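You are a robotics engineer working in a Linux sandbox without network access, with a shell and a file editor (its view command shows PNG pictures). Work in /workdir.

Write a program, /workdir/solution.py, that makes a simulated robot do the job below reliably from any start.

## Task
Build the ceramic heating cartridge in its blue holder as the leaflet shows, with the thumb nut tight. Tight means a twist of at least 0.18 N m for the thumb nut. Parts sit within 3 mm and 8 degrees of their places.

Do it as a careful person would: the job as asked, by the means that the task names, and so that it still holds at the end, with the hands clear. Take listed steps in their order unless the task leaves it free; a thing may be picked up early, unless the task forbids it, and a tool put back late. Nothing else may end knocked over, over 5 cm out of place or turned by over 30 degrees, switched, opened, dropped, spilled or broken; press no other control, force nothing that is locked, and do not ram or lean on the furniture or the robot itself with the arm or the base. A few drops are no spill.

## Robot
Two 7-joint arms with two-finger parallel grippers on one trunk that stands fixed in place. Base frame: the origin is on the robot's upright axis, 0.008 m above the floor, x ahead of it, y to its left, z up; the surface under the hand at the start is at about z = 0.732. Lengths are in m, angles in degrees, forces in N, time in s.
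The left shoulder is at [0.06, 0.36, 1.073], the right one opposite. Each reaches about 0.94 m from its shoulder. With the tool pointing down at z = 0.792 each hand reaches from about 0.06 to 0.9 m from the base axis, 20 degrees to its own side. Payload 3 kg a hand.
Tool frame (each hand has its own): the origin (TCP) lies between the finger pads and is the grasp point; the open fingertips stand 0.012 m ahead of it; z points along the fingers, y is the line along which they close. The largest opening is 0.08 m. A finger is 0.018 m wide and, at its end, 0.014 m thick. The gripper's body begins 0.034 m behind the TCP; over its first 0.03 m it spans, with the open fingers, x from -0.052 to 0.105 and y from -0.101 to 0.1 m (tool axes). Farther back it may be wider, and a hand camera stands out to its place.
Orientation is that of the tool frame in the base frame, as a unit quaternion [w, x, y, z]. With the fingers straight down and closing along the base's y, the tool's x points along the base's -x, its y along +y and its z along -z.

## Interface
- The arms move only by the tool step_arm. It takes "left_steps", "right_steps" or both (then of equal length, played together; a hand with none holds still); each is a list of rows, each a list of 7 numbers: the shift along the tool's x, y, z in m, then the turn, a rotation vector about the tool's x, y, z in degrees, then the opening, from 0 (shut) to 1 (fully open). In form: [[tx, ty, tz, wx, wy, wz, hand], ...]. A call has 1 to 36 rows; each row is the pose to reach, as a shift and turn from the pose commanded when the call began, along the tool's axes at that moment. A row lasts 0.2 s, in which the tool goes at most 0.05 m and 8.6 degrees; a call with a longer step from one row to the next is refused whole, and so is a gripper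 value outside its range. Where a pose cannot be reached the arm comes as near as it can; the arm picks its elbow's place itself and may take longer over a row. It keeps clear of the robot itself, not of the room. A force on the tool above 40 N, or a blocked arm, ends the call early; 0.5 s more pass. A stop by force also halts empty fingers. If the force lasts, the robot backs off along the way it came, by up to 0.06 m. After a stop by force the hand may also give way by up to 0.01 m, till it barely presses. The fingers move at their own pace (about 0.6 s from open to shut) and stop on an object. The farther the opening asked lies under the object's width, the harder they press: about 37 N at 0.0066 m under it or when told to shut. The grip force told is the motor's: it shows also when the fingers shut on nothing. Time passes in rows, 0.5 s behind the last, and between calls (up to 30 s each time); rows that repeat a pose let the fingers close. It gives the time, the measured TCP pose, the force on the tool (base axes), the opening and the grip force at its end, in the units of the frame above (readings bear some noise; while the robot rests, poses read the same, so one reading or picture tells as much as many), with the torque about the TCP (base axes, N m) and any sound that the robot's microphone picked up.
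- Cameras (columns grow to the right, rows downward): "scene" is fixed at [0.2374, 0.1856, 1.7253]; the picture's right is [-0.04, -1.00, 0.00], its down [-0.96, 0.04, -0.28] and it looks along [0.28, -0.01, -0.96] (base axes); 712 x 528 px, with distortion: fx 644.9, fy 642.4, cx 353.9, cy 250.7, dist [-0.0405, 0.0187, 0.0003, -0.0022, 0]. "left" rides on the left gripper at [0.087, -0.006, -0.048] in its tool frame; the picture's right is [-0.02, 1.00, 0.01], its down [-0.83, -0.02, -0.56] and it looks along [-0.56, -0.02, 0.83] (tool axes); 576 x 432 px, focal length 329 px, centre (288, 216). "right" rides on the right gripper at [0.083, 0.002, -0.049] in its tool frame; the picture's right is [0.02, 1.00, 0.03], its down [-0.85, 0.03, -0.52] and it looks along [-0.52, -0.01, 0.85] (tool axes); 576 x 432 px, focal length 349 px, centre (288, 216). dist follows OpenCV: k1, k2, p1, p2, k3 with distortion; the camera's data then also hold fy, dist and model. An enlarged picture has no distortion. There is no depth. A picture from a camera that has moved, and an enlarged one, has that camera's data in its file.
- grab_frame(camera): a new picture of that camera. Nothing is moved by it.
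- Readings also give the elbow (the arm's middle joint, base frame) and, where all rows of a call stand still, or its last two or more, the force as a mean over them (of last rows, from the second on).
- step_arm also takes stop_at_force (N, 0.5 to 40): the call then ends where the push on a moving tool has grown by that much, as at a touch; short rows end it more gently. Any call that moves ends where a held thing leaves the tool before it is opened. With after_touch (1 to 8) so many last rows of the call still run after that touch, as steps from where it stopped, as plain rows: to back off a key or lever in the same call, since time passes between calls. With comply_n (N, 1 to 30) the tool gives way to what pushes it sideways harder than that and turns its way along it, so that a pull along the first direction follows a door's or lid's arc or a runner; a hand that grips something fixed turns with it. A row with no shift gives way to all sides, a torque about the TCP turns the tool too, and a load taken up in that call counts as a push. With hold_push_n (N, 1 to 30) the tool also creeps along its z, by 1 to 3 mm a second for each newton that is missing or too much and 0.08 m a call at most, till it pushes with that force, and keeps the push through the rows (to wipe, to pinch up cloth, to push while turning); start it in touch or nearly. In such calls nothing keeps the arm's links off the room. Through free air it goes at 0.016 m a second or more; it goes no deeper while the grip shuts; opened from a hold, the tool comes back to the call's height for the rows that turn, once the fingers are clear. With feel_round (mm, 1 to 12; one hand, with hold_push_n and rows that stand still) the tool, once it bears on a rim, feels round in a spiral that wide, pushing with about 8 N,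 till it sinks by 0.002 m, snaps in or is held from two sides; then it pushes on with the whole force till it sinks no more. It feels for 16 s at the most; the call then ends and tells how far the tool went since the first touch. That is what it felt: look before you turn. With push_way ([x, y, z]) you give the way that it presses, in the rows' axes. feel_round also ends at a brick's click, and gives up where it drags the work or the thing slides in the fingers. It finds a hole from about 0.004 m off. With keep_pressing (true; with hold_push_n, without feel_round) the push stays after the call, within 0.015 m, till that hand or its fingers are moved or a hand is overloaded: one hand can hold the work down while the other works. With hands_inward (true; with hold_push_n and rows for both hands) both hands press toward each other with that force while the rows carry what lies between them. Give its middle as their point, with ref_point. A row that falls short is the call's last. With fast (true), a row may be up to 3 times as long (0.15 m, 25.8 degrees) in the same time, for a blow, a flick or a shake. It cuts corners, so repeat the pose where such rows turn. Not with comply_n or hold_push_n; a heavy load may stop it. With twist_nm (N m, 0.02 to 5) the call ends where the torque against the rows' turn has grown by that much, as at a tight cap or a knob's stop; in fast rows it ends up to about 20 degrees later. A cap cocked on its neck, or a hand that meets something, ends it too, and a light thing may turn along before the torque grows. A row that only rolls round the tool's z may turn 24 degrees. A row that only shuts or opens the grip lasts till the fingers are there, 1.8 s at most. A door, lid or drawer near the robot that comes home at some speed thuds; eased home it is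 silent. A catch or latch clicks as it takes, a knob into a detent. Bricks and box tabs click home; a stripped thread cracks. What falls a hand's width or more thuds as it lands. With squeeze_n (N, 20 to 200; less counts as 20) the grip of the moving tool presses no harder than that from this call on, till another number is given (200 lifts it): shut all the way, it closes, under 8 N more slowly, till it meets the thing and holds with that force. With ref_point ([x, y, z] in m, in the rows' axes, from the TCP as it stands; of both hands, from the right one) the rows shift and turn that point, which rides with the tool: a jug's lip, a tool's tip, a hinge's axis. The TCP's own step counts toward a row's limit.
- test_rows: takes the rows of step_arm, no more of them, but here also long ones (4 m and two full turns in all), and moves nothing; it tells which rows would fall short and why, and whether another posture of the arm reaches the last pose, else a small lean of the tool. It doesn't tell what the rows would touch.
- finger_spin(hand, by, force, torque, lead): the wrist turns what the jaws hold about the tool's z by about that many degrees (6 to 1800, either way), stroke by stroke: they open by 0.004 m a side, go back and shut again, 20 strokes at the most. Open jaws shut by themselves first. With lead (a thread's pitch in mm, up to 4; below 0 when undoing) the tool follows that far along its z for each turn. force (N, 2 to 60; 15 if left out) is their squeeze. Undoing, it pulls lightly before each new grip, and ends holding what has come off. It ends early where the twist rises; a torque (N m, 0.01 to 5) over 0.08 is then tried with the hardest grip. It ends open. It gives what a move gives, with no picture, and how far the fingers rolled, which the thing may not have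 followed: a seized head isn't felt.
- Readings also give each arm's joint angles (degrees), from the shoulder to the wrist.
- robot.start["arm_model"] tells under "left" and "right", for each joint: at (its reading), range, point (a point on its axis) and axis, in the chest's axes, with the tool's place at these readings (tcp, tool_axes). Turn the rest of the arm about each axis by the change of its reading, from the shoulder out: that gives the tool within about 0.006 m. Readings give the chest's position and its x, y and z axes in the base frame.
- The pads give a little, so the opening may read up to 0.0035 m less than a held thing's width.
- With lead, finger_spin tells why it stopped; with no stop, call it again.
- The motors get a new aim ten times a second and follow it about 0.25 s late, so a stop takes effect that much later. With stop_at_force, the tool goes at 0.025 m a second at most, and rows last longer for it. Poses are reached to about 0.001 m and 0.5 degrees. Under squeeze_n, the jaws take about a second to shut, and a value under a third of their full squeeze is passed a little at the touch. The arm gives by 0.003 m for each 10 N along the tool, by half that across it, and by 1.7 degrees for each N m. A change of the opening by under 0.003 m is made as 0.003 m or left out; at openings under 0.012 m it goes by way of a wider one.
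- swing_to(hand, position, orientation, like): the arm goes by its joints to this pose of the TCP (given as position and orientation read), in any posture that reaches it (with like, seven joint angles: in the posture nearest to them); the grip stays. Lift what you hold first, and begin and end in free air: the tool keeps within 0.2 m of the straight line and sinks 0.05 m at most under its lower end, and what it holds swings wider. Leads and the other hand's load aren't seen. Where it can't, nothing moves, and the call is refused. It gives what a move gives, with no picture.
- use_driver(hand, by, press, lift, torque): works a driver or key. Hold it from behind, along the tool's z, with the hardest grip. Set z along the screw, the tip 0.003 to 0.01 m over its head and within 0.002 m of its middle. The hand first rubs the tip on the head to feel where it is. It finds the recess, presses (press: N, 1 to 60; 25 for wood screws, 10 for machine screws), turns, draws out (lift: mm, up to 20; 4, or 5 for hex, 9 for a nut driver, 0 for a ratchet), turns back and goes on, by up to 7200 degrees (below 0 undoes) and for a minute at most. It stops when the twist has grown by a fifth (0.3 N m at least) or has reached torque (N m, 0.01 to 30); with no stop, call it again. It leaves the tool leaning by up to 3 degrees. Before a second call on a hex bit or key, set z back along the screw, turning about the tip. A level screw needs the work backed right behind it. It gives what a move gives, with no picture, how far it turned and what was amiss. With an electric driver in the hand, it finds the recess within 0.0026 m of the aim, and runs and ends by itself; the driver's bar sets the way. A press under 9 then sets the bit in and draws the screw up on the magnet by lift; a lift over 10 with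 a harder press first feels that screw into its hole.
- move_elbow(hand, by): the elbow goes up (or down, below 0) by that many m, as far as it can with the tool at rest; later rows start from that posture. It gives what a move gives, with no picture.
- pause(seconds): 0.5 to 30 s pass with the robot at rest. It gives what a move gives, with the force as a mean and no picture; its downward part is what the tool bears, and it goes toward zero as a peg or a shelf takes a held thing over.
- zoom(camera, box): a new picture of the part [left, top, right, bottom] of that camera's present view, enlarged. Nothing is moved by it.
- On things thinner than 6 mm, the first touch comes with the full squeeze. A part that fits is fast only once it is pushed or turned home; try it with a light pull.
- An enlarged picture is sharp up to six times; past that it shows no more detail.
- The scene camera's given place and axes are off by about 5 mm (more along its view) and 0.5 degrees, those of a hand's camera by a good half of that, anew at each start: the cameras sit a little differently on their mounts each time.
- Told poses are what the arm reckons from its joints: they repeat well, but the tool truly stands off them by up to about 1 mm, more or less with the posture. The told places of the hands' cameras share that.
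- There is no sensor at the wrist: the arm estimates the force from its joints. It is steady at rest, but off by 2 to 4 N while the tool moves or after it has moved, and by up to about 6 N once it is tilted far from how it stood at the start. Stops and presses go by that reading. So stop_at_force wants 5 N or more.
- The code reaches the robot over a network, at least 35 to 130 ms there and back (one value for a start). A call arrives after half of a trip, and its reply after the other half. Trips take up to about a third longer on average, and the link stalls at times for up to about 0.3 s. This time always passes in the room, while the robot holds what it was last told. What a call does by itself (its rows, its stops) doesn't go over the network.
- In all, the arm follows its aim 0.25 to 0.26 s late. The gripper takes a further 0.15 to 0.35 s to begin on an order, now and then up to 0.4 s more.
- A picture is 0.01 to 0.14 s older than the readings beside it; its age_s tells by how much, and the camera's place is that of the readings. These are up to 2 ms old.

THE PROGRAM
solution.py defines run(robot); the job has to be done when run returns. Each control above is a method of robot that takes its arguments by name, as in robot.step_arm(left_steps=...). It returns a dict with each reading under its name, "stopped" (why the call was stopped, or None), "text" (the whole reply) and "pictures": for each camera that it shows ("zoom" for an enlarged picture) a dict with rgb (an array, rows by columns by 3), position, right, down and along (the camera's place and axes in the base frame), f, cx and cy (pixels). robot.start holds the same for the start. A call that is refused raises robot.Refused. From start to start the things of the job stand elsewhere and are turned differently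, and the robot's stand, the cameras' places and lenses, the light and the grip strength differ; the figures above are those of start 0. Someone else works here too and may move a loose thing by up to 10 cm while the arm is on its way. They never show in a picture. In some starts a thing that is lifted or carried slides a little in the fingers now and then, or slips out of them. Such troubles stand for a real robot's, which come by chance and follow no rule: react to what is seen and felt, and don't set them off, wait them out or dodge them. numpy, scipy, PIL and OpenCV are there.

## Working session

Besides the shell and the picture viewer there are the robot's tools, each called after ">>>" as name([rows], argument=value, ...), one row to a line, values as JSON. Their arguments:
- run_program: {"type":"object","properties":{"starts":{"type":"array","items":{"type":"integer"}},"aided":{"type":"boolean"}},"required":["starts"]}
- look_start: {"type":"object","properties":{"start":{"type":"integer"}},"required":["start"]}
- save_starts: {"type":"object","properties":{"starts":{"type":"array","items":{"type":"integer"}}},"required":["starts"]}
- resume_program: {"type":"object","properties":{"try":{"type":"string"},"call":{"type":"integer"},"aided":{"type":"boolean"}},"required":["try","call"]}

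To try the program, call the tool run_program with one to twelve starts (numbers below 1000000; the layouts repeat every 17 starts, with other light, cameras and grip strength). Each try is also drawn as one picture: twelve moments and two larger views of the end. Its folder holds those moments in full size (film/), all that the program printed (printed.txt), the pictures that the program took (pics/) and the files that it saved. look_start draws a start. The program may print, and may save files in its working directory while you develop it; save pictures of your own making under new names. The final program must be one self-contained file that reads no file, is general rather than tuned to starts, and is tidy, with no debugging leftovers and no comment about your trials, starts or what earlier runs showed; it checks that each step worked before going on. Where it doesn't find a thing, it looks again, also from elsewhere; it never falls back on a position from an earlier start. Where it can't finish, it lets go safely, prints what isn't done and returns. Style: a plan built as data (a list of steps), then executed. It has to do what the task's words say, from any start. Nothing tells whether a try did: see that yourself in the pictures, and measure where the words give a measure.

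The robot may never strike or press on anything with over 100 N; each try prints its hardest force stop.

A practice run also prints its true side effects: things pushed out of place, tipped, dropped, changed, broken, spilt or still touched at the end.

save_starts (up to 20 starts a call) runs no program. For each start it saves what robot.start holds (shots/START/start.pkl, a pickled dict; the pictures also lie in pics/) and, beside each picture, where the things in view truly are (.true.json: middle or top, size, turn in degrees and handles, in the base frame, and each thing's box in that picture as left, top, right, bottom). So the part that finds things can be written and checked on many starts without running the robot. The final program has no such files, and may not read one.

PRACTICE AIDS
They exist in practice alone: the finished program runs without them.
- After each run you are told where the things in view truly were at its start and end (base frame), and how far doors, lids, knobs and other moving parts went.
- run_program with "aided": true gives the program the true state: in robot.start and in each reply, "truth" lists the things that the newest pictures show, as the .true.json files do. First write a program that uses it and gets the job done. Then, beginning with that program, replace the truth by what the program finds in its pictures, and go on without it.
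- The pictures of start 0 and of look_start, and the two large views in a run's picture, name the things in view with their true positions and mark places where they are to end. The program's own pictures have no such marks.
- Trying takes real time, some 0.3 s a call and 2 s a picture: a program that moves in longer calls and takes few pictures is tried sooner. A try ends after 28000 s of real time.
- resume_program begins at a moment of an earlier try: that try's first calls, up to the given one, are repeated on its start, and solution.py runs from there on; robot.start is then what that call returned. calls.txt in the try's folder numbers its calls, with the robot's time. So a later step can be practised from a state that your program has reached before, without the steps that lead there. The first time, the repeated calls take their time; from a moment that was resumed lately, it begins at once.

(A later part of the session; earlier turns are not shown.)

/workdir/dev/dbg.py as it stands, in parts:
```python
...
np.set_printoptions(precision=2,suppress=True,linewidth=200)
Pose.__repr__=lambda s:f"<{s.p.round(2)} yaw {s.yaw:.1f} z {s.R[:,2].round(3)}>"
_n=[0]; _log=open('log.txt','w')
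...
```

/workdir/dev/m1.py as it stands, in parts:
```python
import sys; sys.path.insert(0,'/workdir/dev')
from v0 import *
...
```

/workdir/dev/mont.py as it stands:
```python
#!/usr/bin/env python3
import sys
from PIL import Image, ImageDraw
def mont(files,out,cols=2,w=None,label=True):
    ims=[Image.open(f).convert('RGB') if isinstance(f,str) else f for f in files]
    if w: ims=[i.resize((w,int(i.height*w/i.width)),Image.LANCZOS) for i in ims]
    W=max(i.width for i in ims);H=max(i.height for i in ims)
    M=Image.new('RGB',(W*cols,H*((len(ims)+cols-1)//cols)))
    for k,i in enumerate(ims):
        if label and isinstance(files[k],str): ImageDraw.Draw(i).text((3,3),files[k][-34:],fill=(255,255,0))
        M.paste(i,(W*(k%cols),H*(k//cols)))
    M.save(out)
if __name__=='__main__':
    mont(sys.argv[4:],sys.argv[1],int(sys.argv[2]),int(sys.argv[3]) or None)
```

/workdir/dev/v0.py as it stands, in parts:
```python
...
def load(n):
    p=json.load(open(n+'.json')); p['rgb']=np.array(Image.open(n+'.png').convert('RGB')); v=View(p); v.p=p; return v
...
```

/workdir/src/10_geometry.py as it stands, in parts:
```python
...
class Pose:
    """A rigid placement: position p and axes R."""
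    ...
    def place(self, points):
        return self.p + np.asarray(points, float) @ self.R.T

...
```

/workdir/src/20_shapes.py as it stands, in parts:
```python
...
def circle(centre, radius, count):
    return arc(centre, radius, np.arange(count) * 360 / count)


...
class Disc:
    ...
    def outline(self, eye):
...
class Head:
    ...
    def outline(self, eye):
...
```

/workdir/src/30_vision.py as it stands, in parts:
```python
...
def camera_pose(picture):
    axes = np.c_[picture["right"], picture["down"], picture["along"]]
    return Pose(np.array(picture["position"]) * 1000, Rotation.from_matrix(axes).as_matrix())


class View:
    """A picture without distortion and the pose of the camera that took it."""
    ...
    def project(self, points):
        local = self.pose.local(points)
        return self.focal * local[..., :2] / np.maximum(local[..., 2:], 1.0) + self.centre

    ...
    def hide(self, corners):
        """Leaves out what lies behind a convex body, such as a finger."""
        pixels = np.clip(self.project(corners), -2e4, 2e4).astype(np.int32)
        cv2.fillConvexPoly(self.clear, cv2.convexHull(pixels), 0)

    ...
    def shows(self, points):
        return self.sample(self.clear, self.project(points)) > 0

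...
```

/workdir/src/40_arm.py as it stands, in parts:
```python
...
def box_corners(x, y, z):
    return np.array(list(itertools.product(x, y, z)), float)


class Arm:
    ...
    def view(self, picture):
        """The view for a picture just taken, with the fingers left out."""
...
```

>>> run_program(starts=[1,2,3,4,5,6,7,8,9], aided=true)

```text
start 1: the program ran to its end; ended at 50 s after 60 calls; force stops 0; side effects: none; picture: runs/009_start1/film.png
truly, at the start (base frame, m): terminal head middle [0.487, 0.299, 0.844], turned 32.0 degrees; white spacer middle [0.526, 0.437, 0.749], turned 0.0 degrees; white spacer middle [0.652, 0.352, 0.749], turned -136.0 degrees; wound segment middle [0.445, 0.01, 0.749], turned -142.0 degrees; wound segment middle [0.585, 0.115, 0.749], turned 157.0 degrees; wound segment middle [0.445, 0.42, 0.749], turned -104.0 degrees; wound segment middle [0.631, 0.146, 0.749], turned -117.0 degrees; brown end piece middle [0.588, 0.486, 0.747], turned -3.0 degrees; thick washer middle [0.708, 0.016, 0.742], turned 120.0 degrees; thumb nut middle [0.356, 0.538, 0.747], turned 14.0 degrees; round cover middle [0.83, -0.276, 0.904], turned -79.0 degrees; copper short element middle [0.879, -0.063, 0.804], turned -79.0 degrees
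truly, at the end (base frame, m): terminal head middle [0.487, 0.299, 0.844], turned 32.0 degrees; white spacer middle [0.526, 0.437, 0.749], turned 0.0 degrees; white spacer middle [0.652, 0.352, 0.749], turned -136.0 degrees; wound segment middle [0.445, 0.01, 0.749], turned -142.0 degrees; wound segment middle [0.585, 0.115, 0.749], turned 157.0 degrees; wound segment middle [0.445, 0.42, 0.749], turned -104.0 degrees; wound segment middle [0.631, 0.146, 0.749], turned -117.0 degrees; brown end piece middle [0.588, 0.486, 0.747], turned -3.0 degrees; thick washer middle [0.708, 0.016, 0.742], turned 120.0 degrees; cartridge leaflet middle [0.847, 0.398, 0.88], turned -79.0 degrees
[(0.5345678925514221, <[582. 322. 738.] yaw 102.0 z [0. 0. 1.]>), (0.535405695438385, <[582. 320. 738.] yaw 102.0 z [0. 0. 1.]>), (0.5168505311012268, <[584. 318. 738.] yaw 102.0 z [0. 0. 1.]>)]

start 2: the program ran to its end; ended at 46 s after 61 calls; force stops 1, the hardest at 92 N; side effects: none; picture: runs/009_start2/film.png
truly, at the start (base frame, m): terminal head middle [0.452, 0.193, 0.834], turned 123.0 degrees; white spacer middle [0.613, -0.2, 0.742], turned 119.0 degrees; white spacer middle [0.587, 0.015, 0.742], turned 167.0 degrees; wound segment middle [0.416, 0.141, 0.742], turned 167.0 degrees; wound segment middle [0.494, -0.156, 0.742], turned -136.0 degrees; wound segment middle [0.509, 0.124, 0.742], turned -106.0 degrees; wound segment middle [0.651, 0.437, 0.742], turned 6.0 degrees; brown end piece middle [0.691, 0.251, 0.74], turned -175.0 degrees; thick washer middle [0.691, 0.143, 0.735], turned 58.0 degrees; thumb nut middle [0.683, 0.324, 0.74], turned 81.0 degrees; copper short element middle [0.767, -0.294, 0.796], turned -99.0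 degrees
truly, at the end (base frame, m): terminal head middle [0.452, 0.193, 0.834], turned 123.0 degrees; white spacer middle [0.613, -0.2, 0.742], turned 119.0 degrees; white spacer middle [0.587, 0.015, 0.742], turned 167.0 degrees; wound segment middle [0.416, 0.141, 0.742], turned 167.0 degrees; wound segment middle [0.494, -0.156, 0.742], turned -136.0 degrees; wound segment middle [0.509, 0.124, 0.742], turned -106.0 degrees; wound segment middle [0.651, 0.437, 0.742], turned 6.0 degrees; brown end piece middle [0.691, 0.251, 0.74], turned -175.0 degrees; thick washer middle [0.691, 0.143, 0.735], turned 58.0 degrees; thumb nut middle [0.683, 0.324, 0.74], turned 81.0 degrees; round cover middle [0.647, -0.477, 0.895], turned -99.0 degrees; small boiler middle [0.657, -0.479, 0.806], turned -99.0 degrees; copper short element middle [0.767, -0.294, 0.796], turned -99.0 degrees
[(0.48036807775497437, <[612. 170. 731.] yaw 81.0 z [0. 0. 1.]>), (0.6781065464019775, <[614. 168. 731.] yaw 81.0 z [0. 0. 1.]>), (0.6554789543151855, <[616. 166. 731.] yaw 81.0 z [0. 0. 1.]>)]

start 3: the program ran to its end; ended at 52 s after 63 calls; force stops 1, the hardest at 56 N; side effects: none; picture: runs/009_start3/film.png
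truly, at the start (base frame, m): terminal head middle [0.639, 0.379, 0.841], turned -13.0 degrees; white spacer middle [0.454, 0.081, 0.756], turned -14.0 degrees; white spacer middle [0.691, 0.321, 0.756], turned 24.0 degrees; wound segment middle [0.449, 0.169, 0.756], turned -91.0 degrees; wound segment middle [0.576, -0.037, 0.756], turned 111.0 degrees; wound segment middle [0.717, 0.091, 0.756], turned -148.0 degrees; wound segment middle [0.739, 0.005, 0.756], turned -53.0 degrees; brown end piece middle [0.741, 0.231, 0.755], turned -18.0 degrees; thick washer middle [0.676, 0.184, 0.75], turned -59.0 degrees; thumb nut middle [0.661, 0.074, 0.755], turned -155.0 degrees; cartridge leaflet middle [0.891, 0.082, 0.873], turned -100.0 degrees; copper short element middle [0.804, -0.274, 0.815], turned -94.0 degrees
truly, at the end (base frame, m): terminal head middle [0.639, 0.379, 0.841], turned -13.0 degrees; white spacer middle [0.454, 0.081, 0.756], turned -14.0 degrees; white spacer middle [0.691, 0.321, 0.756], turned 24.0 degrees; wound segment middle [0.449, 0.169, 0.756], turned -91.0 degrees; wound segment middle [0.576, -0.037, 0.756], turned 111.0 degrees; wound segment middle [0.717, 0.091, 0.756], turned -148.0 degrees; wound segment middle [0.739, 0.005, 0.756], turned -53.0 degrees; brown end piece middle [0.741, 0.231, 0.755], turned -18.0 degrees; thick washer middle [0.676, 0.184, 0.75], turned -59.0 degrees; thumb nut middle [0.661, 0.074, 0.755], turned -155.0 degrees; round cover middle [0.701, -0.468, 0.919], turned -94.0 degrees; cartridge leaflet middle [0.891, 0.082, 0.873], turned -100.0 degrees
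[(0.5275952816009521, <[614. 170. 746.] yaw 87.0 z [0. 0. 1.]>), (0.6348364353179932, <[616. 170. 746.] yaw 87.0 z [0. 0. 1.]>), (0.6406678557395935, <[616. 172. 746.] yaw 87.0 z [0. 0. 1.]>)]

start 4: the program ran to its end; ended at 51 s after 62 calls; force stops 1, the hardest at 40 N; side effects: none; picture: runs/009_start4/film.png
truly, at the start (base frame, m): terminal head middle [0.71, 0.404, 0.832], turned -155.0 degrees; white spacer middle [0.7, 0.234, 0.745], turned 126.0 degrees; white spacer middle [0.576, 0.053, 0.745], turned 150.0 degrees; wound segment middle [0.672, 0.484, 0.745], turned -108.0 degrees; wound segment middle [0.542, 0.466, 0.745], turned -116.0 degrees; wound segment middle [0.594, -0.019, 0.745], turned 168.0 degrees; wound segment middle [0.487, 0.245, 0.745], turned 68.0 degrees; brown end piece middle [0.543, 0.361, 0.743], turned 126.0 degrees; thick washer middle [0.409, 0.075, 0.738], turned 29.0 degrees; thumb nut middle [0.723, 0.096, 0.743], turned 99.0 degrees
truly, at the end (base frame, m): white spacer middle [0.7, 0.234, 0.745], turned 126.0 degrees; white spacer middle [0.576, 0.053, 0.745], turned 150.0 degrees; wound segment middle [0.542, 0.466, 0.745], turned -116.0 degrees; wound segment middle [0.594, -0.019, 0.745], turned 168.0 degrees; wound segment middle [0.487, 0.245, 0.745], turned 68.0 degrees; thick washer middle [0.409, 0.075, 0.738], turned 29.0 degrees; thumb nut middle [0.723, 0.096, 0.743], turned 99.0 degrees; cartridge leaflet middle [0.905, 0.252, 0.876], turned -85.0 degrees; round cover middle [0.724, -0.405, 0.901], turned -90.0 degrees
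[(0.6997036337852478, <[594. 224. 734.] yaw 90.0 z [0. 0. 1.]>), (0.7844939827919006, <[592. 224. 734.] yaw 90.0 z [0. 0. 1.]>), (0.6926977038383484, <[590. 220. 734.] yaw 90.0 z [0. 0. 1.]>)]

start 5: the program ran to its end; ended at 50 s after 61 calls; force stops 2, the hardest at 59 N; side effects: none; picture: runs/009_start5/film.png
truly, at the start (base frame, m): terminal head middle [0.666, 0.293, 0.845], turned -27.0 degrees; white spacer middle [0.599, 0.027, 0.758], turned 140.0 degrees; white spacer middle [0.472, 0.362, 0.758], turned -71.0 degrees; wound segment middle [0.36, -0.082, 0.758], turned -65.0 degrees; wound segment middle [0.564, -0.033, 0.758], turned -3.0 degrees; wound segment middle [0.566, 0.36, 0.758], turned -144.0 degrees; wound segment middle [0.695, 0.112, 0.758], turned -52.0 degrees; brown end piece middle [0.735, 0.378, 0.756], turned -151.0 degrees; thick washer middle [0.659, -0.043, 0.751], turned 167.0 degrees; thumb nut middle [0.406, 0.13, 0.756], turned 48.0 degrees
truly, at the end (base frame, m): terminal head middle [0.666, 0.293, 0.845], turned -27.0 degrees; white spacer middle [0.599, 0.027, 0.758], turned 140.0 degrees; white spacer middle [0.472, 0.362, 0.758], turned -71.0 degrees; wound segment middle [0.36, -0.082, 0.758], turned -65.0 degrees; wound segment middle [0.564, -0.033, 0.758], turned -3.0 degrees; wound segment middle [0.566, 0.36, 0.758], turned -144.0 degrees; wound segment middle [0.695, 0.112, 0.758], turned -52.0 degrees; brown end piece middle [0.735, 0.378, 0.756], turned -151.0 degrees; thick washer middle [0.659, -0.043, 0.751], turned 167.0 degrees; thumb nut middle [0.406, 0.13, 0.756], turned 48.0 degrees; round cover middle [0.653, -0.467, 0.918], turned -96.0 degrees; small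 boiler middle [0.664, -0.468, 0.825], turned -96.0 degrees
[(0.7008022665977478, <[592. 170. 747.] yaw 84.0 z [0. 0. 1.]>), (0.7143282890319824, <[592. 172. 747.] yaw 84.0 z [0. 0. 1.]>), (0.7334728837013245, <[592. 174. 747.] yaw 84.0 z [0. 0. 1.]>)]

start 6: the program ran to its end; ended at 55 s after 61 calls; force stops 0; side effects: none; picture: runs/009_start6/film.png
truly, at the start (base frame, m): terminal head middle [0.517, 0.45, 0.836], turned 70.0 degrees; white spacer middle [0.542, 0.194, 0.746], turned -138.0 degrees; white spacer middle [0.666, 0.256, 0.746], turned 178.0 degrees; wound segment middle [0.457, 0.244, 0.746], turned -128.0 degrees; wound segment middle [0.416, 0.45, 0.746], turned -18.0 degrees; wound segment middle [0.639, 0.026, 0.746], turned -172.0 degrees; wound segment middle [0.598, 0.526, 0.746], turned -32.0 degrees; brown end piece middle [0.814, 0.124, 0.744], turned 5.0 degrees; thick washer middle [0.576, 0.084, 0.739], turned 123.0 degrees; thumb nut middle [0.711, 0.297, 0.744], turned 66.0 degrees
truly, at the end (base frame, m): terminal head middle [0.517, 0.45, 0.836], turned 70.0 degrees; white spacer middle [0.542, 0.194, 0.746], turned -138.0 degrees; white spacer middle [0.666, 0.256, 0.746], turned 178.0 degrees; wound segment middle [0.416, 0.45, 0.746], turned -18.0 degrees; wound segment middle [0.639, 0.026, 0.746], turned -172.0 degrees; wound segment middle [0.598, 0.526, 0.746], turned -32.0 degrees; brown end piece middle [0.814, 0.124, 0.744], turned 5.0 degrees; thick washer middle [0.576, 0.084, 0.739], turned 123.0 degrees; thumb nut middle [0.711, 0.297, 0.744], turned 66.0 degrees
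[(0.590935230255127, <[558. 332. 735.] yaw 105.0 z [0. 0. 1.]>), (0.5757765769958496, <[558. 334. 735.] yaw 105.0 z [0. 0. 1.]>), (0.5041402578353882, <[560. 332. 735.] yaw 105.0 z [0. 0. 1.]>)]

start 7: the program ran to its end; ended at 47 s after 59 calls; force stops 2, the hardest at 53 N; side effects: none; picture: runs/009_start7/film.png
truly, at the start (base frame, m): terminal head middle [0.707, 0.321, 0.843], turned 66.0 degrees; white spacer middle [0.738, 0.033, 0.756], turned 140.0 degrees; white spacer middle [0.723, -0.222, 0.756], turned 104.0 degrees; wound segment middle [0.742, 0.122, 0.756], turned 75.0 degrees; wound segment middle [0.632, -0.074, 0.756], turned -64.0 degrees; wound segment middle [0.69, 0.185, 0.756], turned -88.0 degrees; wound segment middle [0.737, -0.078, 0.756], turned 2.0 degrees; brown end piece middle [0.62, -0.144, 0.754], turned -106.0 degrees; thick washer middle [0.391, -0.101, 0.749], turned 158.0 degrees; thumb nut middle [0.451, -0.009, 0.754], turned 100.0 degrees; copper short element middle [0.78, -0.406, 0.81], turned -101.0 degrees; small boiler middle [0.666, -0.589, 0.82], turned -101.0 degrees; cartridge leaflet middle [0.94, 0.01, 0.887], turned -97.0 degrees
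truly, at the end (base frame, m): terminal head middle [0.707, 0.321, 0.843], turned 66.0 degrees; white spacer middle [0.738, 0.033, 0.756], turned 140.0 degrees; white spacer middle [0.723, -0.222, 0.756], turned 104.0 degrees; wound segment middle [0.632, -0.074, 0.756], turned -64.0 degrees; wound segment middle [0.69, 0.185, 0.756], turned -88.0 degrees; wound segment middle [0.737, -0.078, 0.756], turned 2.0 degrees; brown end piece middle [0.62, -0.144, 0.754], turned -106.0 degrees; thick washer middle [0.391, -0.101, 0.749], turned 158.0 degrees; thumb nut middle [0.451, -0.009, 0.754], turned 100.0 degrees; cartridge leaflet middle [0.94, 0.01, 0.887], turned -97.0 degrees; round cover middle [0.655, -0.587, 0.909], turned -101.0 degrees
[(0.5347602963447571, <[644.  60. 745.] yaw 81.0 z [0. 0. 1.]>), (0.58565753698349, <[644.  58. 745.] yaw 81.0 z [0. 0. 1.]>), (0.5703314542770386, <[644.  56. 745.] yaw 81.0 z [0. 0. 1.]>)]

start 8: the program ran to its end; ended at 51 s after 60 calls; force stops 2, the hardest at 48 N; side effects: none; picture: runs/009_start8/film.png
truly, at the start (base frame, m): terminal head middle [0.567, 0.274, 0.828], turned -10.0 degrees; white spacer middle [0.462, 0.064, 0.741], turned -59.0 degrees; white spacer middle [0.63, -0.21, 0.741], turned 171.0 degrees; wound segment middle [0.564, 0.13, 0.741], turned 173.0 degrees; wound segment middle [0.725, 0.244, 0.741], turned 87.0 degrees; wound segment middle [0.698, -0.064, 0.741], turned -144.0 degrees; wound segment middle [0.791, 0.077, 0.741], turned -16.0 degrees; brown end piece middle [0.503, 0.137, 0.739], turned -27.0 degrees; thick washer middle [0.763, 0.199, 0.734], turned 50.0 degrees; thumb nut middle [0.624, -0.126, 0.739], turned 80.0 degrees; copper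 short element middle [0.814, -0.36, 0.796], turned -97.0 degrees; cartridge leaflet middle [0.968, 0.07, 0.871], turned -96.0 degrees
truly, at the end (base frame, m): terminal head middle [0.567, 0.274, 0.828], turned -10.0 degrees; white spacer middle [0.462, 0.064, 0.741], turned -59.0 degrees; white spacer middle [0.63, -0.21, 0.741], turned 171.0 degrees; wound segment middle [0.564, 0.13, 0.741], turned 173.0 degrees; wound segment middle [0.725, 0.244, 0.741], turned 87.0 degrees; wound segment middle [0.698, -0.064, 0.741], turned -144.0 degrees; wound segment middle [0.791, 0.077, 0.741], turned -16.0 degrees; brown end piece middle [0.503, 0.137, 0.739], turned -27.0 degrees; thick washer middle [0.763, 0.199, 0.734], turned 50.0 degrees; thumb nut middle [0.624, -0.126, 0.739], turned 80.0 degrees; round cover middle [0.702, -0.549, 0.894], turned -97.0 degrees
[(0.3822050094604492, <[648.  92. 730.] yaw 84.0 z [0. 0. 1.]>), (0.5888673663139343, <[650.  94. 730.] yaw 84.0 z [0. 0. 1.]>), (0.5691286325454712, <[650.  94. 730.] yaw 84.0 z [0. 0. 1.]>)]

start 9: the program ran to its end; ended at 48 s after 61 calls; force stops 0; side effects: none; picture: runs/009_start9/film.png
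truly, at the start (base frame, m): terminal head middle [0.548, 0.478, 0.849], turned 127.0 degrees; white spacer middle [0.682, 0.306, 0.755], turned -24.0 degrees; white spacer middle [0.544, 0.398, 0.755], turned -60.0 degrees; wound segment middle [0.402, 0.294, 0.755], turned -12.0 degrees; wound segment middle [0.581, 0.144, 0.755], turned -21.0 degrees; wound segment middle [0.733, 0.566, 0.755], turned -149.0 degrees; wound segment middle [0.445, 0.217, 0.755], turned 76.0 degrees; brown end piece middle [0.729, -0.081, 0.753], turned -115.0 degrees; thick washer middle [0.65, 0.049, 0.748], turned 58.0 degrees; thumb nut middle [0.465, 0.014, 0.753], turned 144.0 degrees; copper short element middle [0.869, -0.134, 0.811], turned -82.0 degrees; round cover middle [0.809, -0.345, 0.912], turned -82.0 degrees; cartridge leaflet middle [0.873, 0.243, 0.878], turned -85.0 degrees
truly, at the end (base frame, m): terminal head middle [0.548, 0.478, 0.849], turned 127.0 degrees; white spacer middle [0.682, 0.306, 0.755], turned -24.0 degrees; white spacer middle [0.544, 0.398, 0.755], turned -60.0 degrees; wound segment middle [0.402, 0.294, 0.755], turned -12.0 degrees; wound segment middle [0.581, 0.144, 0.755], turned -21.0 degrees; wound segment middle [0.733, 0.566, 0.755], turned -149.0 degrees; wound segment middle [0.445, 0.217, 0.755], turned 76.0 degrees; brown end piece middle [0.729, -0.081, 0.753], turned -115.0 degrees; thick washer middle [0.65, 0.049, 0.748], turned 58.0 degrees; thumb nut middle [0.465, 0.014, 0.753], turned 144.0 degrees
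[(0.6755771636962891, <[588. 262. 743.] yaw 99.0 z [0. 0. 1.]>), (0.6444034576416016, <[588. 264. 743.] yaw 99.0 z [0. 0. 1.]>), (0.6139787435531616, <[588. 264. 743.] yaw 99.0 z [0. 0. 1.]>)]
```

```bash
cd /workdir && for s in 2 3 4 5 7 8; do echo == $s; grep -B1 -A1 "stopped" runs/009_start$s/log.txt | cut -c1-420; done
```

```text
== 2
#5 t=3.8 left step_arm n=1  p=[ 428.   347.8 1059.8] yaw -0.1 lean 0.0 w=80.0 F=[0.  0.4 2.1] q=[  2 -31   0 151   0  60   2]  
#6 t=5.4 left step_arm n=5  p=[ 460.   459.6 1061.1] yaw -0.3 lean 16.6 w=80.0 F=[-1.9 -3.5  2.2] q=[ -4 -13  -8 132  -6  77 -10] stopped in row 5 (left hand): the force on the tool passed its limit at 92 N (the readings are from after the stop); the commanded pose is now the measured one ['stops so far: 1, the hardest at 92 N', 'stopped in row 5 (left hand): the force on the tool passed its limit at 92 N (the readin
#8 t=7.4 left step_arm n=3  p=[ 529.3  426.1 1059.6] yaw 0.1 lean 22.1 w=80.0 F=[1.3 0.  1.1] q=[ -1   2  -6 116  -2  85  -7]  ['stops so far: 1, the hardest at 92 N']
== 3
#5 t=4.6 left step_arm n=1  p=[ 563.1  387.7 1059.7] yaw 0.0 lean 0.0 w=80.0 F=[-0.9 -0.8  0.6] q=[ -2  -7  -1 128   0  59  -3]  
#6 t=6.1 left step_arm n=5  p=[ 504.5  446.8 1060.3] yaw -4.6 lean 15.6 w=80.0 F=[ 1.8 -5.2 -0.5] q=[ -5  -7  -4 126  -6  76 -11] stopped in row 5 (left hand): the force on the tool passed its limit at 56 N (the readings are from after the stop); the commanded pose is now the measured one ['stops so far: 1, the hardest at 56 N', 'stopped in row 5 (left hand): the force on the tool passed its limit at 56 N (the readin
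#8 t=7.4 left step_arm n=2  p=[ 530.2  427.  1059.6] yaw 1.3 lean 21.9 w=80.0 F=[-0.6  0.6  0.1] q=[ -4   2  -3 116  -2  85  -6]  ['stops so far: 1, the hardest at 56 N']
== 4
#5 t=4.1 left step_arm n=1  p=[ 349.6  419.8 1060.2] yaw -0.1 lean 0.1 w=80.0 F=[0.  0.3 1. ] q=[ -6 -48  -6 161  -5  66  -8]  
#6 t=6.0 left step_arm n=5  p=[ 462.9  494.5 1060.3] yaw -0.1 lean 20.7 w=80.0 F=[-0.6 -0.4  0.1] q=[ -6  -8  -9 127  -7  81 -13] stopped in row 5 (left hand): the force on the tool passed its limit at 40 N (the readings are from after the stop); the commanded pose is now the measured one ['stops so far: 1, the hardest at 40 N', 'stopped in row 5 (left hand): the force on the tool passed its limit at 40 N (the readin
#8 t=8.0 left step_arm n=3  p=[ 529.9  426.3 1060.7] yaw -0.0 lean 21.9 w=80.0 F=[-1.4 -0.1  0.4] q=[ -2   1  -5 116  -3  85  -6]  ['stops so far: 1, the hardest at 40 N']
== 5
#5 t=3.9 left step_arm n=1  p=[ 453.   358.4 1059.7] yaw 0.1 lean -0.0 w=79.9 F=[-1.6  1.3  0.8] q=[  1 -26  -1 147   0  59   1]  
#6 t=5.4 left step_arm n=5  p=[ 464.5  454.3 1061.5] yaw -0.3 lean 14.9 w=79.9 F=[-2.4 -0.5  0.2] q=[ -4 -14  -8 133  -5  75  -9] stopped in row 5 (left hand): the force on the tool passed its limit at 59 N (the readings are from after the stop); the commanded pose is now the measured one ['stops so far: 1, the hardest at 59 N', 'stopped in row 5 (left hand): the force on the tool passed its limit at 59 N (the readin
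#8 t=7.4 left step_arm n=3  p=[ 529.5  425.9 1060.4] yaw -0.1 lean 21.8 w=79.9 F=[-0.6  1.5  0.8] q=[ -1   1  -6 116  -2  84  -7]  ['stops so far: 1, the hardest at 59 N']
--
#55 t=41.2 left step_arm n=9  p=[ 509.1  262.8 1075.9] yaw 59.8 lean 14.9 w=79.9 F=[-2.2  2.5  0.7] q=[-18 -13  24 130  20  70  57]  ['stops so far: 1, the hardest at 59 N']
#57 t=44.1 left step_arm n=11  p=[ 484.6  456.6 1016.9] yaw -14.7 lean 24.7 w=79.9 F=[-0.7  2.3  0.7] q=[-22  -2  13 127 -10  78 -19] stopped in row 11 (left hand): the force on the tool passed its limit at 45 N (the readings are from after the stop); the commanded pose is now the measured one ['stops so far: 2, the hardest at 59 N', 'stopped in row 11 (left hand): the force on the tool passed its limit at 45 N (the 
#59 t=47.0 left step_arm n=11  p=[ 484.1  426.8 1012.2] yaw -90.0 lean 10.0 w=79.9 F=[-0.7  0.3 -0.5] q=[-13 -17   7 146 -10  49 -89]  ['stops so far: 2, the hardest at 59 N']
== 7
#5 t=4.0 left step_arm n=2  p=[ 601.1  235.7 1059.9] yaw 0.0 lean 0.0 w=80.0 F=[ 0.1  1.  -0.2] q=[  8   2   5 118   0  60  13]  
#6 t=5.7 left step_arm n=9  p=[ 538.7  348.5 1059.7] yaw -3.1 lean 10.7 w=80.0 F=[ 1.6 -4.3  0.8] q=[  2  -5  -1 124  -1  71  -1] stopped in row 6 (left hand): the force on the tool passed its limit at 45 N (the readings are from after the stop); the commanded pose is now the measured one ['stops so far: 1, the hardest at 45 N', 'stopped in row 6 (left hand): the force on the tool passed its limit at 45 N (the readin
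#8 t=6.8 left step_arm n=3  p=[ 534.8  349.6 1059.7] yaw -4.3 lean 13.1 w=80.0 F=[-1.1 -4.6  0.8] q=[  2  -4  -1 123  -2  74  -2] stopped in row 2 (left hand): the force on the tool passed its limit at 53 N (the readings are from after the stop); the commanded pose is now the measured one ['stops so far: 2, the hardest at 53 N', 'stopped in row 2 (left hand): the force on the tool passed its limit at 53 N (the readin
#11 t=7.9 left step_arm n=2  p=[ 471.5  350.9 1059.5] yaw 0.7 lean 21.5 w=80.0 F=[0.2 3.  1.2] q=[  2 -10  -1 128   1  82   1]  ['stops so far: 2, the hardest at 53 N']
== 8
#5 t=4.6 left step_arm n=3  p=[ 508.4  341.2 1059.6] yaw 0.0 lean 0.0 w=80.0 F=[ 3.4 -0.7  0.1] q=[  1 -16   1 138   0  58   2]  
#6 t=5.8 left step_arm n=5  p=[ 499.   379.5 1061.4] yaw -0.1 lean 5.3 w=80.0 F=[ 1.1 -2.7 -0.2] q=[  0 -15  -2 135  -1  65  -2] stopped in row 3 (left hand): the force on the tool passed its limit at 48 N (the readings are from after the stop); the commanded pose is now the measured one ['stops so far: 1, the hardest at 48 N', 'stopped in row 3 (left hand): the force on the tool passed its limit at 48 N (the reading
#8 t=7.0 left step_arm n=3  p=[ 500.9  379.5 1060.6] yaw 0.5 lean 8.3 w=80.0 F=[-2.1 -3.9  2.6] q=[  0 -13  -2 133  -2  68  -1] stopped in row 2 (left hand): the force on the tool passed its limit at 41 N (the readings are from after the stop); the commanded pose is now the measured one ['stops so far: 2, the hardest at 48 N', 'stopped in row 2 (left hand): the force on the tool passed its limit at 41 N (the readings
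#12 t=8.6 left step_arm n=2  p=[ 470.4  351.6 1060.7] yaw -0.0 lean 21.9 w=80.0 F=[ 0.8 -2.  -0.1] q=[  1  -9   0 128   1  83   0]  ['stops so far: 2, the hardest at 48 N']
```

View /workdir/runs/009_start2/film.png

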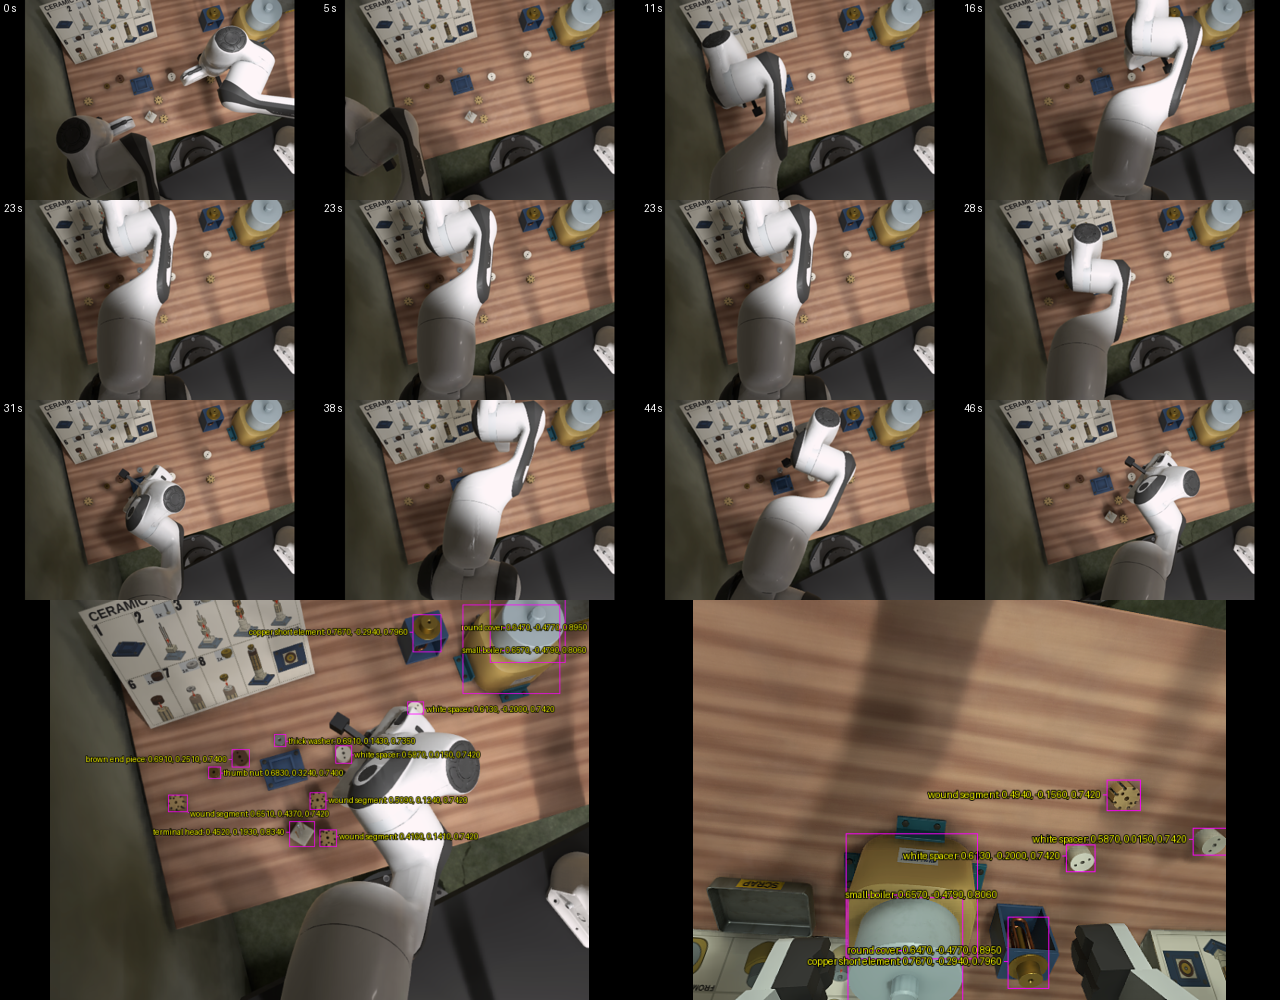

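```bash
cd /workdir && cat > dev/lib.py <<'EOF'
import glob,pickle,sys,time
exec(''.join(open(f).read() for f in sorted(glob.glob('/workdir/src/*.py'))))
from PIL import Image
sys.path.insert(0,'/workdir/dev')
from mont import mont
np.set_printoptions(precision=2,suppress=True,linewidth=200)
Pose.__repr__=lambda s:f"<{s.p.round(2)} yaw {s.yaw:.1f} z {s.R[:,2].round(3)}>"
def data(s): return pickle.load(open(sorted(glob.glob(f'/workdir/runs/*_start{s}/data.pkl'))[-1],'rb'))
def mkview(rec,err=None):
    pic,p,R,w=rec[:4]; v=View(pic,camera_pose(pic)@(err or Pose())); P=Pose(p,R)
    for side in (-1,1):
        inner=side*(w/2-.5)
        v.hide(P.place(np.vstack([box_corners((-10,10),(inner,inner+side*16),(-9,13)),box_corners((-12,12),(inner+side*8,inner+side*30),(-36,))])))
    return v
def overlay(view,shape,pose,scale,text='',im=None):
    if im is None: im=np.clip(view.rgb*(1.3 if view.rgb.mean()<90 else 1),0,255).astype(np.uint8)
    P,_=view.outline(shape,pose,scale)
    for u,s in zip(view.project(P),view.shows(P)):
        if np.abs(u).max()<5000: cv2.circle(im,tuple(np.round(u).astype(int).tolist()),1,(0,255,0) if s else (255,0,0),-1)
    cv2.putText(im,text,(4,im.shape[0]-8),0,0.6,(0,255,255),2)
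    return im
EOF
cat > /tmp/a.py <<'EOF'
exec(open('/workdir/dev/lib.py').read())
ims=[]
for s in (1,2,7):
    D=data(s)
    for k in (1,4,8): ims.append(Image.fromarray(D['wide'][k][0]['rgb']))
mont(ims,'/tmp/m.png',3)
EOF
python3 /tmp/a.py; grep "left step" runs/009_start7/log.txt | cut -c1-150 | tail -14
```

```text
#22 t=13.4 left step_arm n=3  p=[ 530.2  124.3 1059.9] yaw -0.2 lean 22.1 w=80.0 F=[-0.9  1.4  1. ] q=[ 13   9  11 106   7  85  22]  ['stops so far: 2
#24 t=14.8 left step_arm n=3  p=[ 469.8   50.  1059.9] yaw -0.1 lean 21.9 w=80.0 F=[-0.9  2.  -0.8] q=[ 18   6  15 111  10  82  30]  ['stops so far: 2
#26 t=16.1 left step_arm n=3  p=[ 529.4  -25.2 1060.1] yaw -0.1 lean 21.9 w=80.0 F=[-1.4  1.8 -1. ] q=[22 23 16 88  7 88 36]  ['stops so far: 2, the h
#37 t=17.9 left step_arm n=3  p=[ 471.5  -99.6 1060.3] yaw 0.1 lean 21.8 w=80.0 F=[-0.9  3.2  1.3] q=[28 24 19 88  8 85 45]  ['stops so far: 2, the ha
#39 t=20.5 left step_arm n=6  p=[ 489.9   69.2 1009.4] yaw 0.0 lean 0.1 w=80.0 F=[0.8 0.4 0.2] q=[ 20  -1  14 129   1  51  33]  ['stops so far: 2, the
#41 t=23.0 left step_arm n=9  p=[ 679.6  -61.9 1074.5] yaw 60.4 lean 14.6 w=80.0 F=[-1.3  0.5  1.5] q=[25 41  9 60  9 80 91]  ['stops so far: 2, the h
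#44 t=26.2 left step_arm n=11  p=[ 622.4  180.3 1009. ] yaw -20.3 lean 25.1 w=80.0 F=[-0.5  2.1 -0.7] q=[ 7 27 14 88 -6 91  2]  ['stops so far: 2, the
#46 t=28.9 left step_arm n=10  p=[ 654.   151.6 1009.6] yaw -90.2 lean 10.1 w=80.0 F=[-0.2  2.   1.1] q=[  2  21  23 101 -19  65 -58]  ['stops so far:
#48 t=31.3 left step_arm n=9  p=[ 611.1   99.4 1009.8] yaw -149.6 lean 30.4 w=80.0 F=[ 0.2  2.7 -0.7] q=[  5  10  26 120 -46  44 -87]  ['stops so far:
#51 t=36.2 left step_arm n=21  p=[ 596.6   43.4 1010.5] yaw 0.2 lean 0.3 w=80.0 F=[-1.   2.7  0. ] q=[ 14  17  18 106  -6  58  34]  ['stops so far: 2,
#53 t=39.1 left step_arm n=9  p=[ 721.9  -45.5 1056.9] yaw 43.2 lean 10.9 w=80.0 F=[-0.6  3.2 -0.5] q=[24 58 12 32  1 92 74]  ['left hand out of reach
#55 t=42.0 left step_arm n=9  p=[ 718.1  148.4 1010.2] yaw -20.0 lean 24.8 w=80.0 F=[-0.8  1.2  0.2] q=[ 16  57   6  36  -5 112  -1]  ['stops so far: 
#57 t=44.6 left step_arm n=10  p=[ 748.  119. 1010.] yaw -90.2 lean 9.9 w=80.0 F=[-0.1  1.9  0. ] q=[ 12  40  14  69 -19  77 -62]  ['stops so far: 2, 
#59 t=47.0 left step_arm n=9  p=[ 703.8   71.6 1009.5] yaw -149.8 lean 30.3 w=80.0 F=[0.9 1.  0.1] q=[ 14  25  17  99 -45  49 -93]  ['stops so far: 2,
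```

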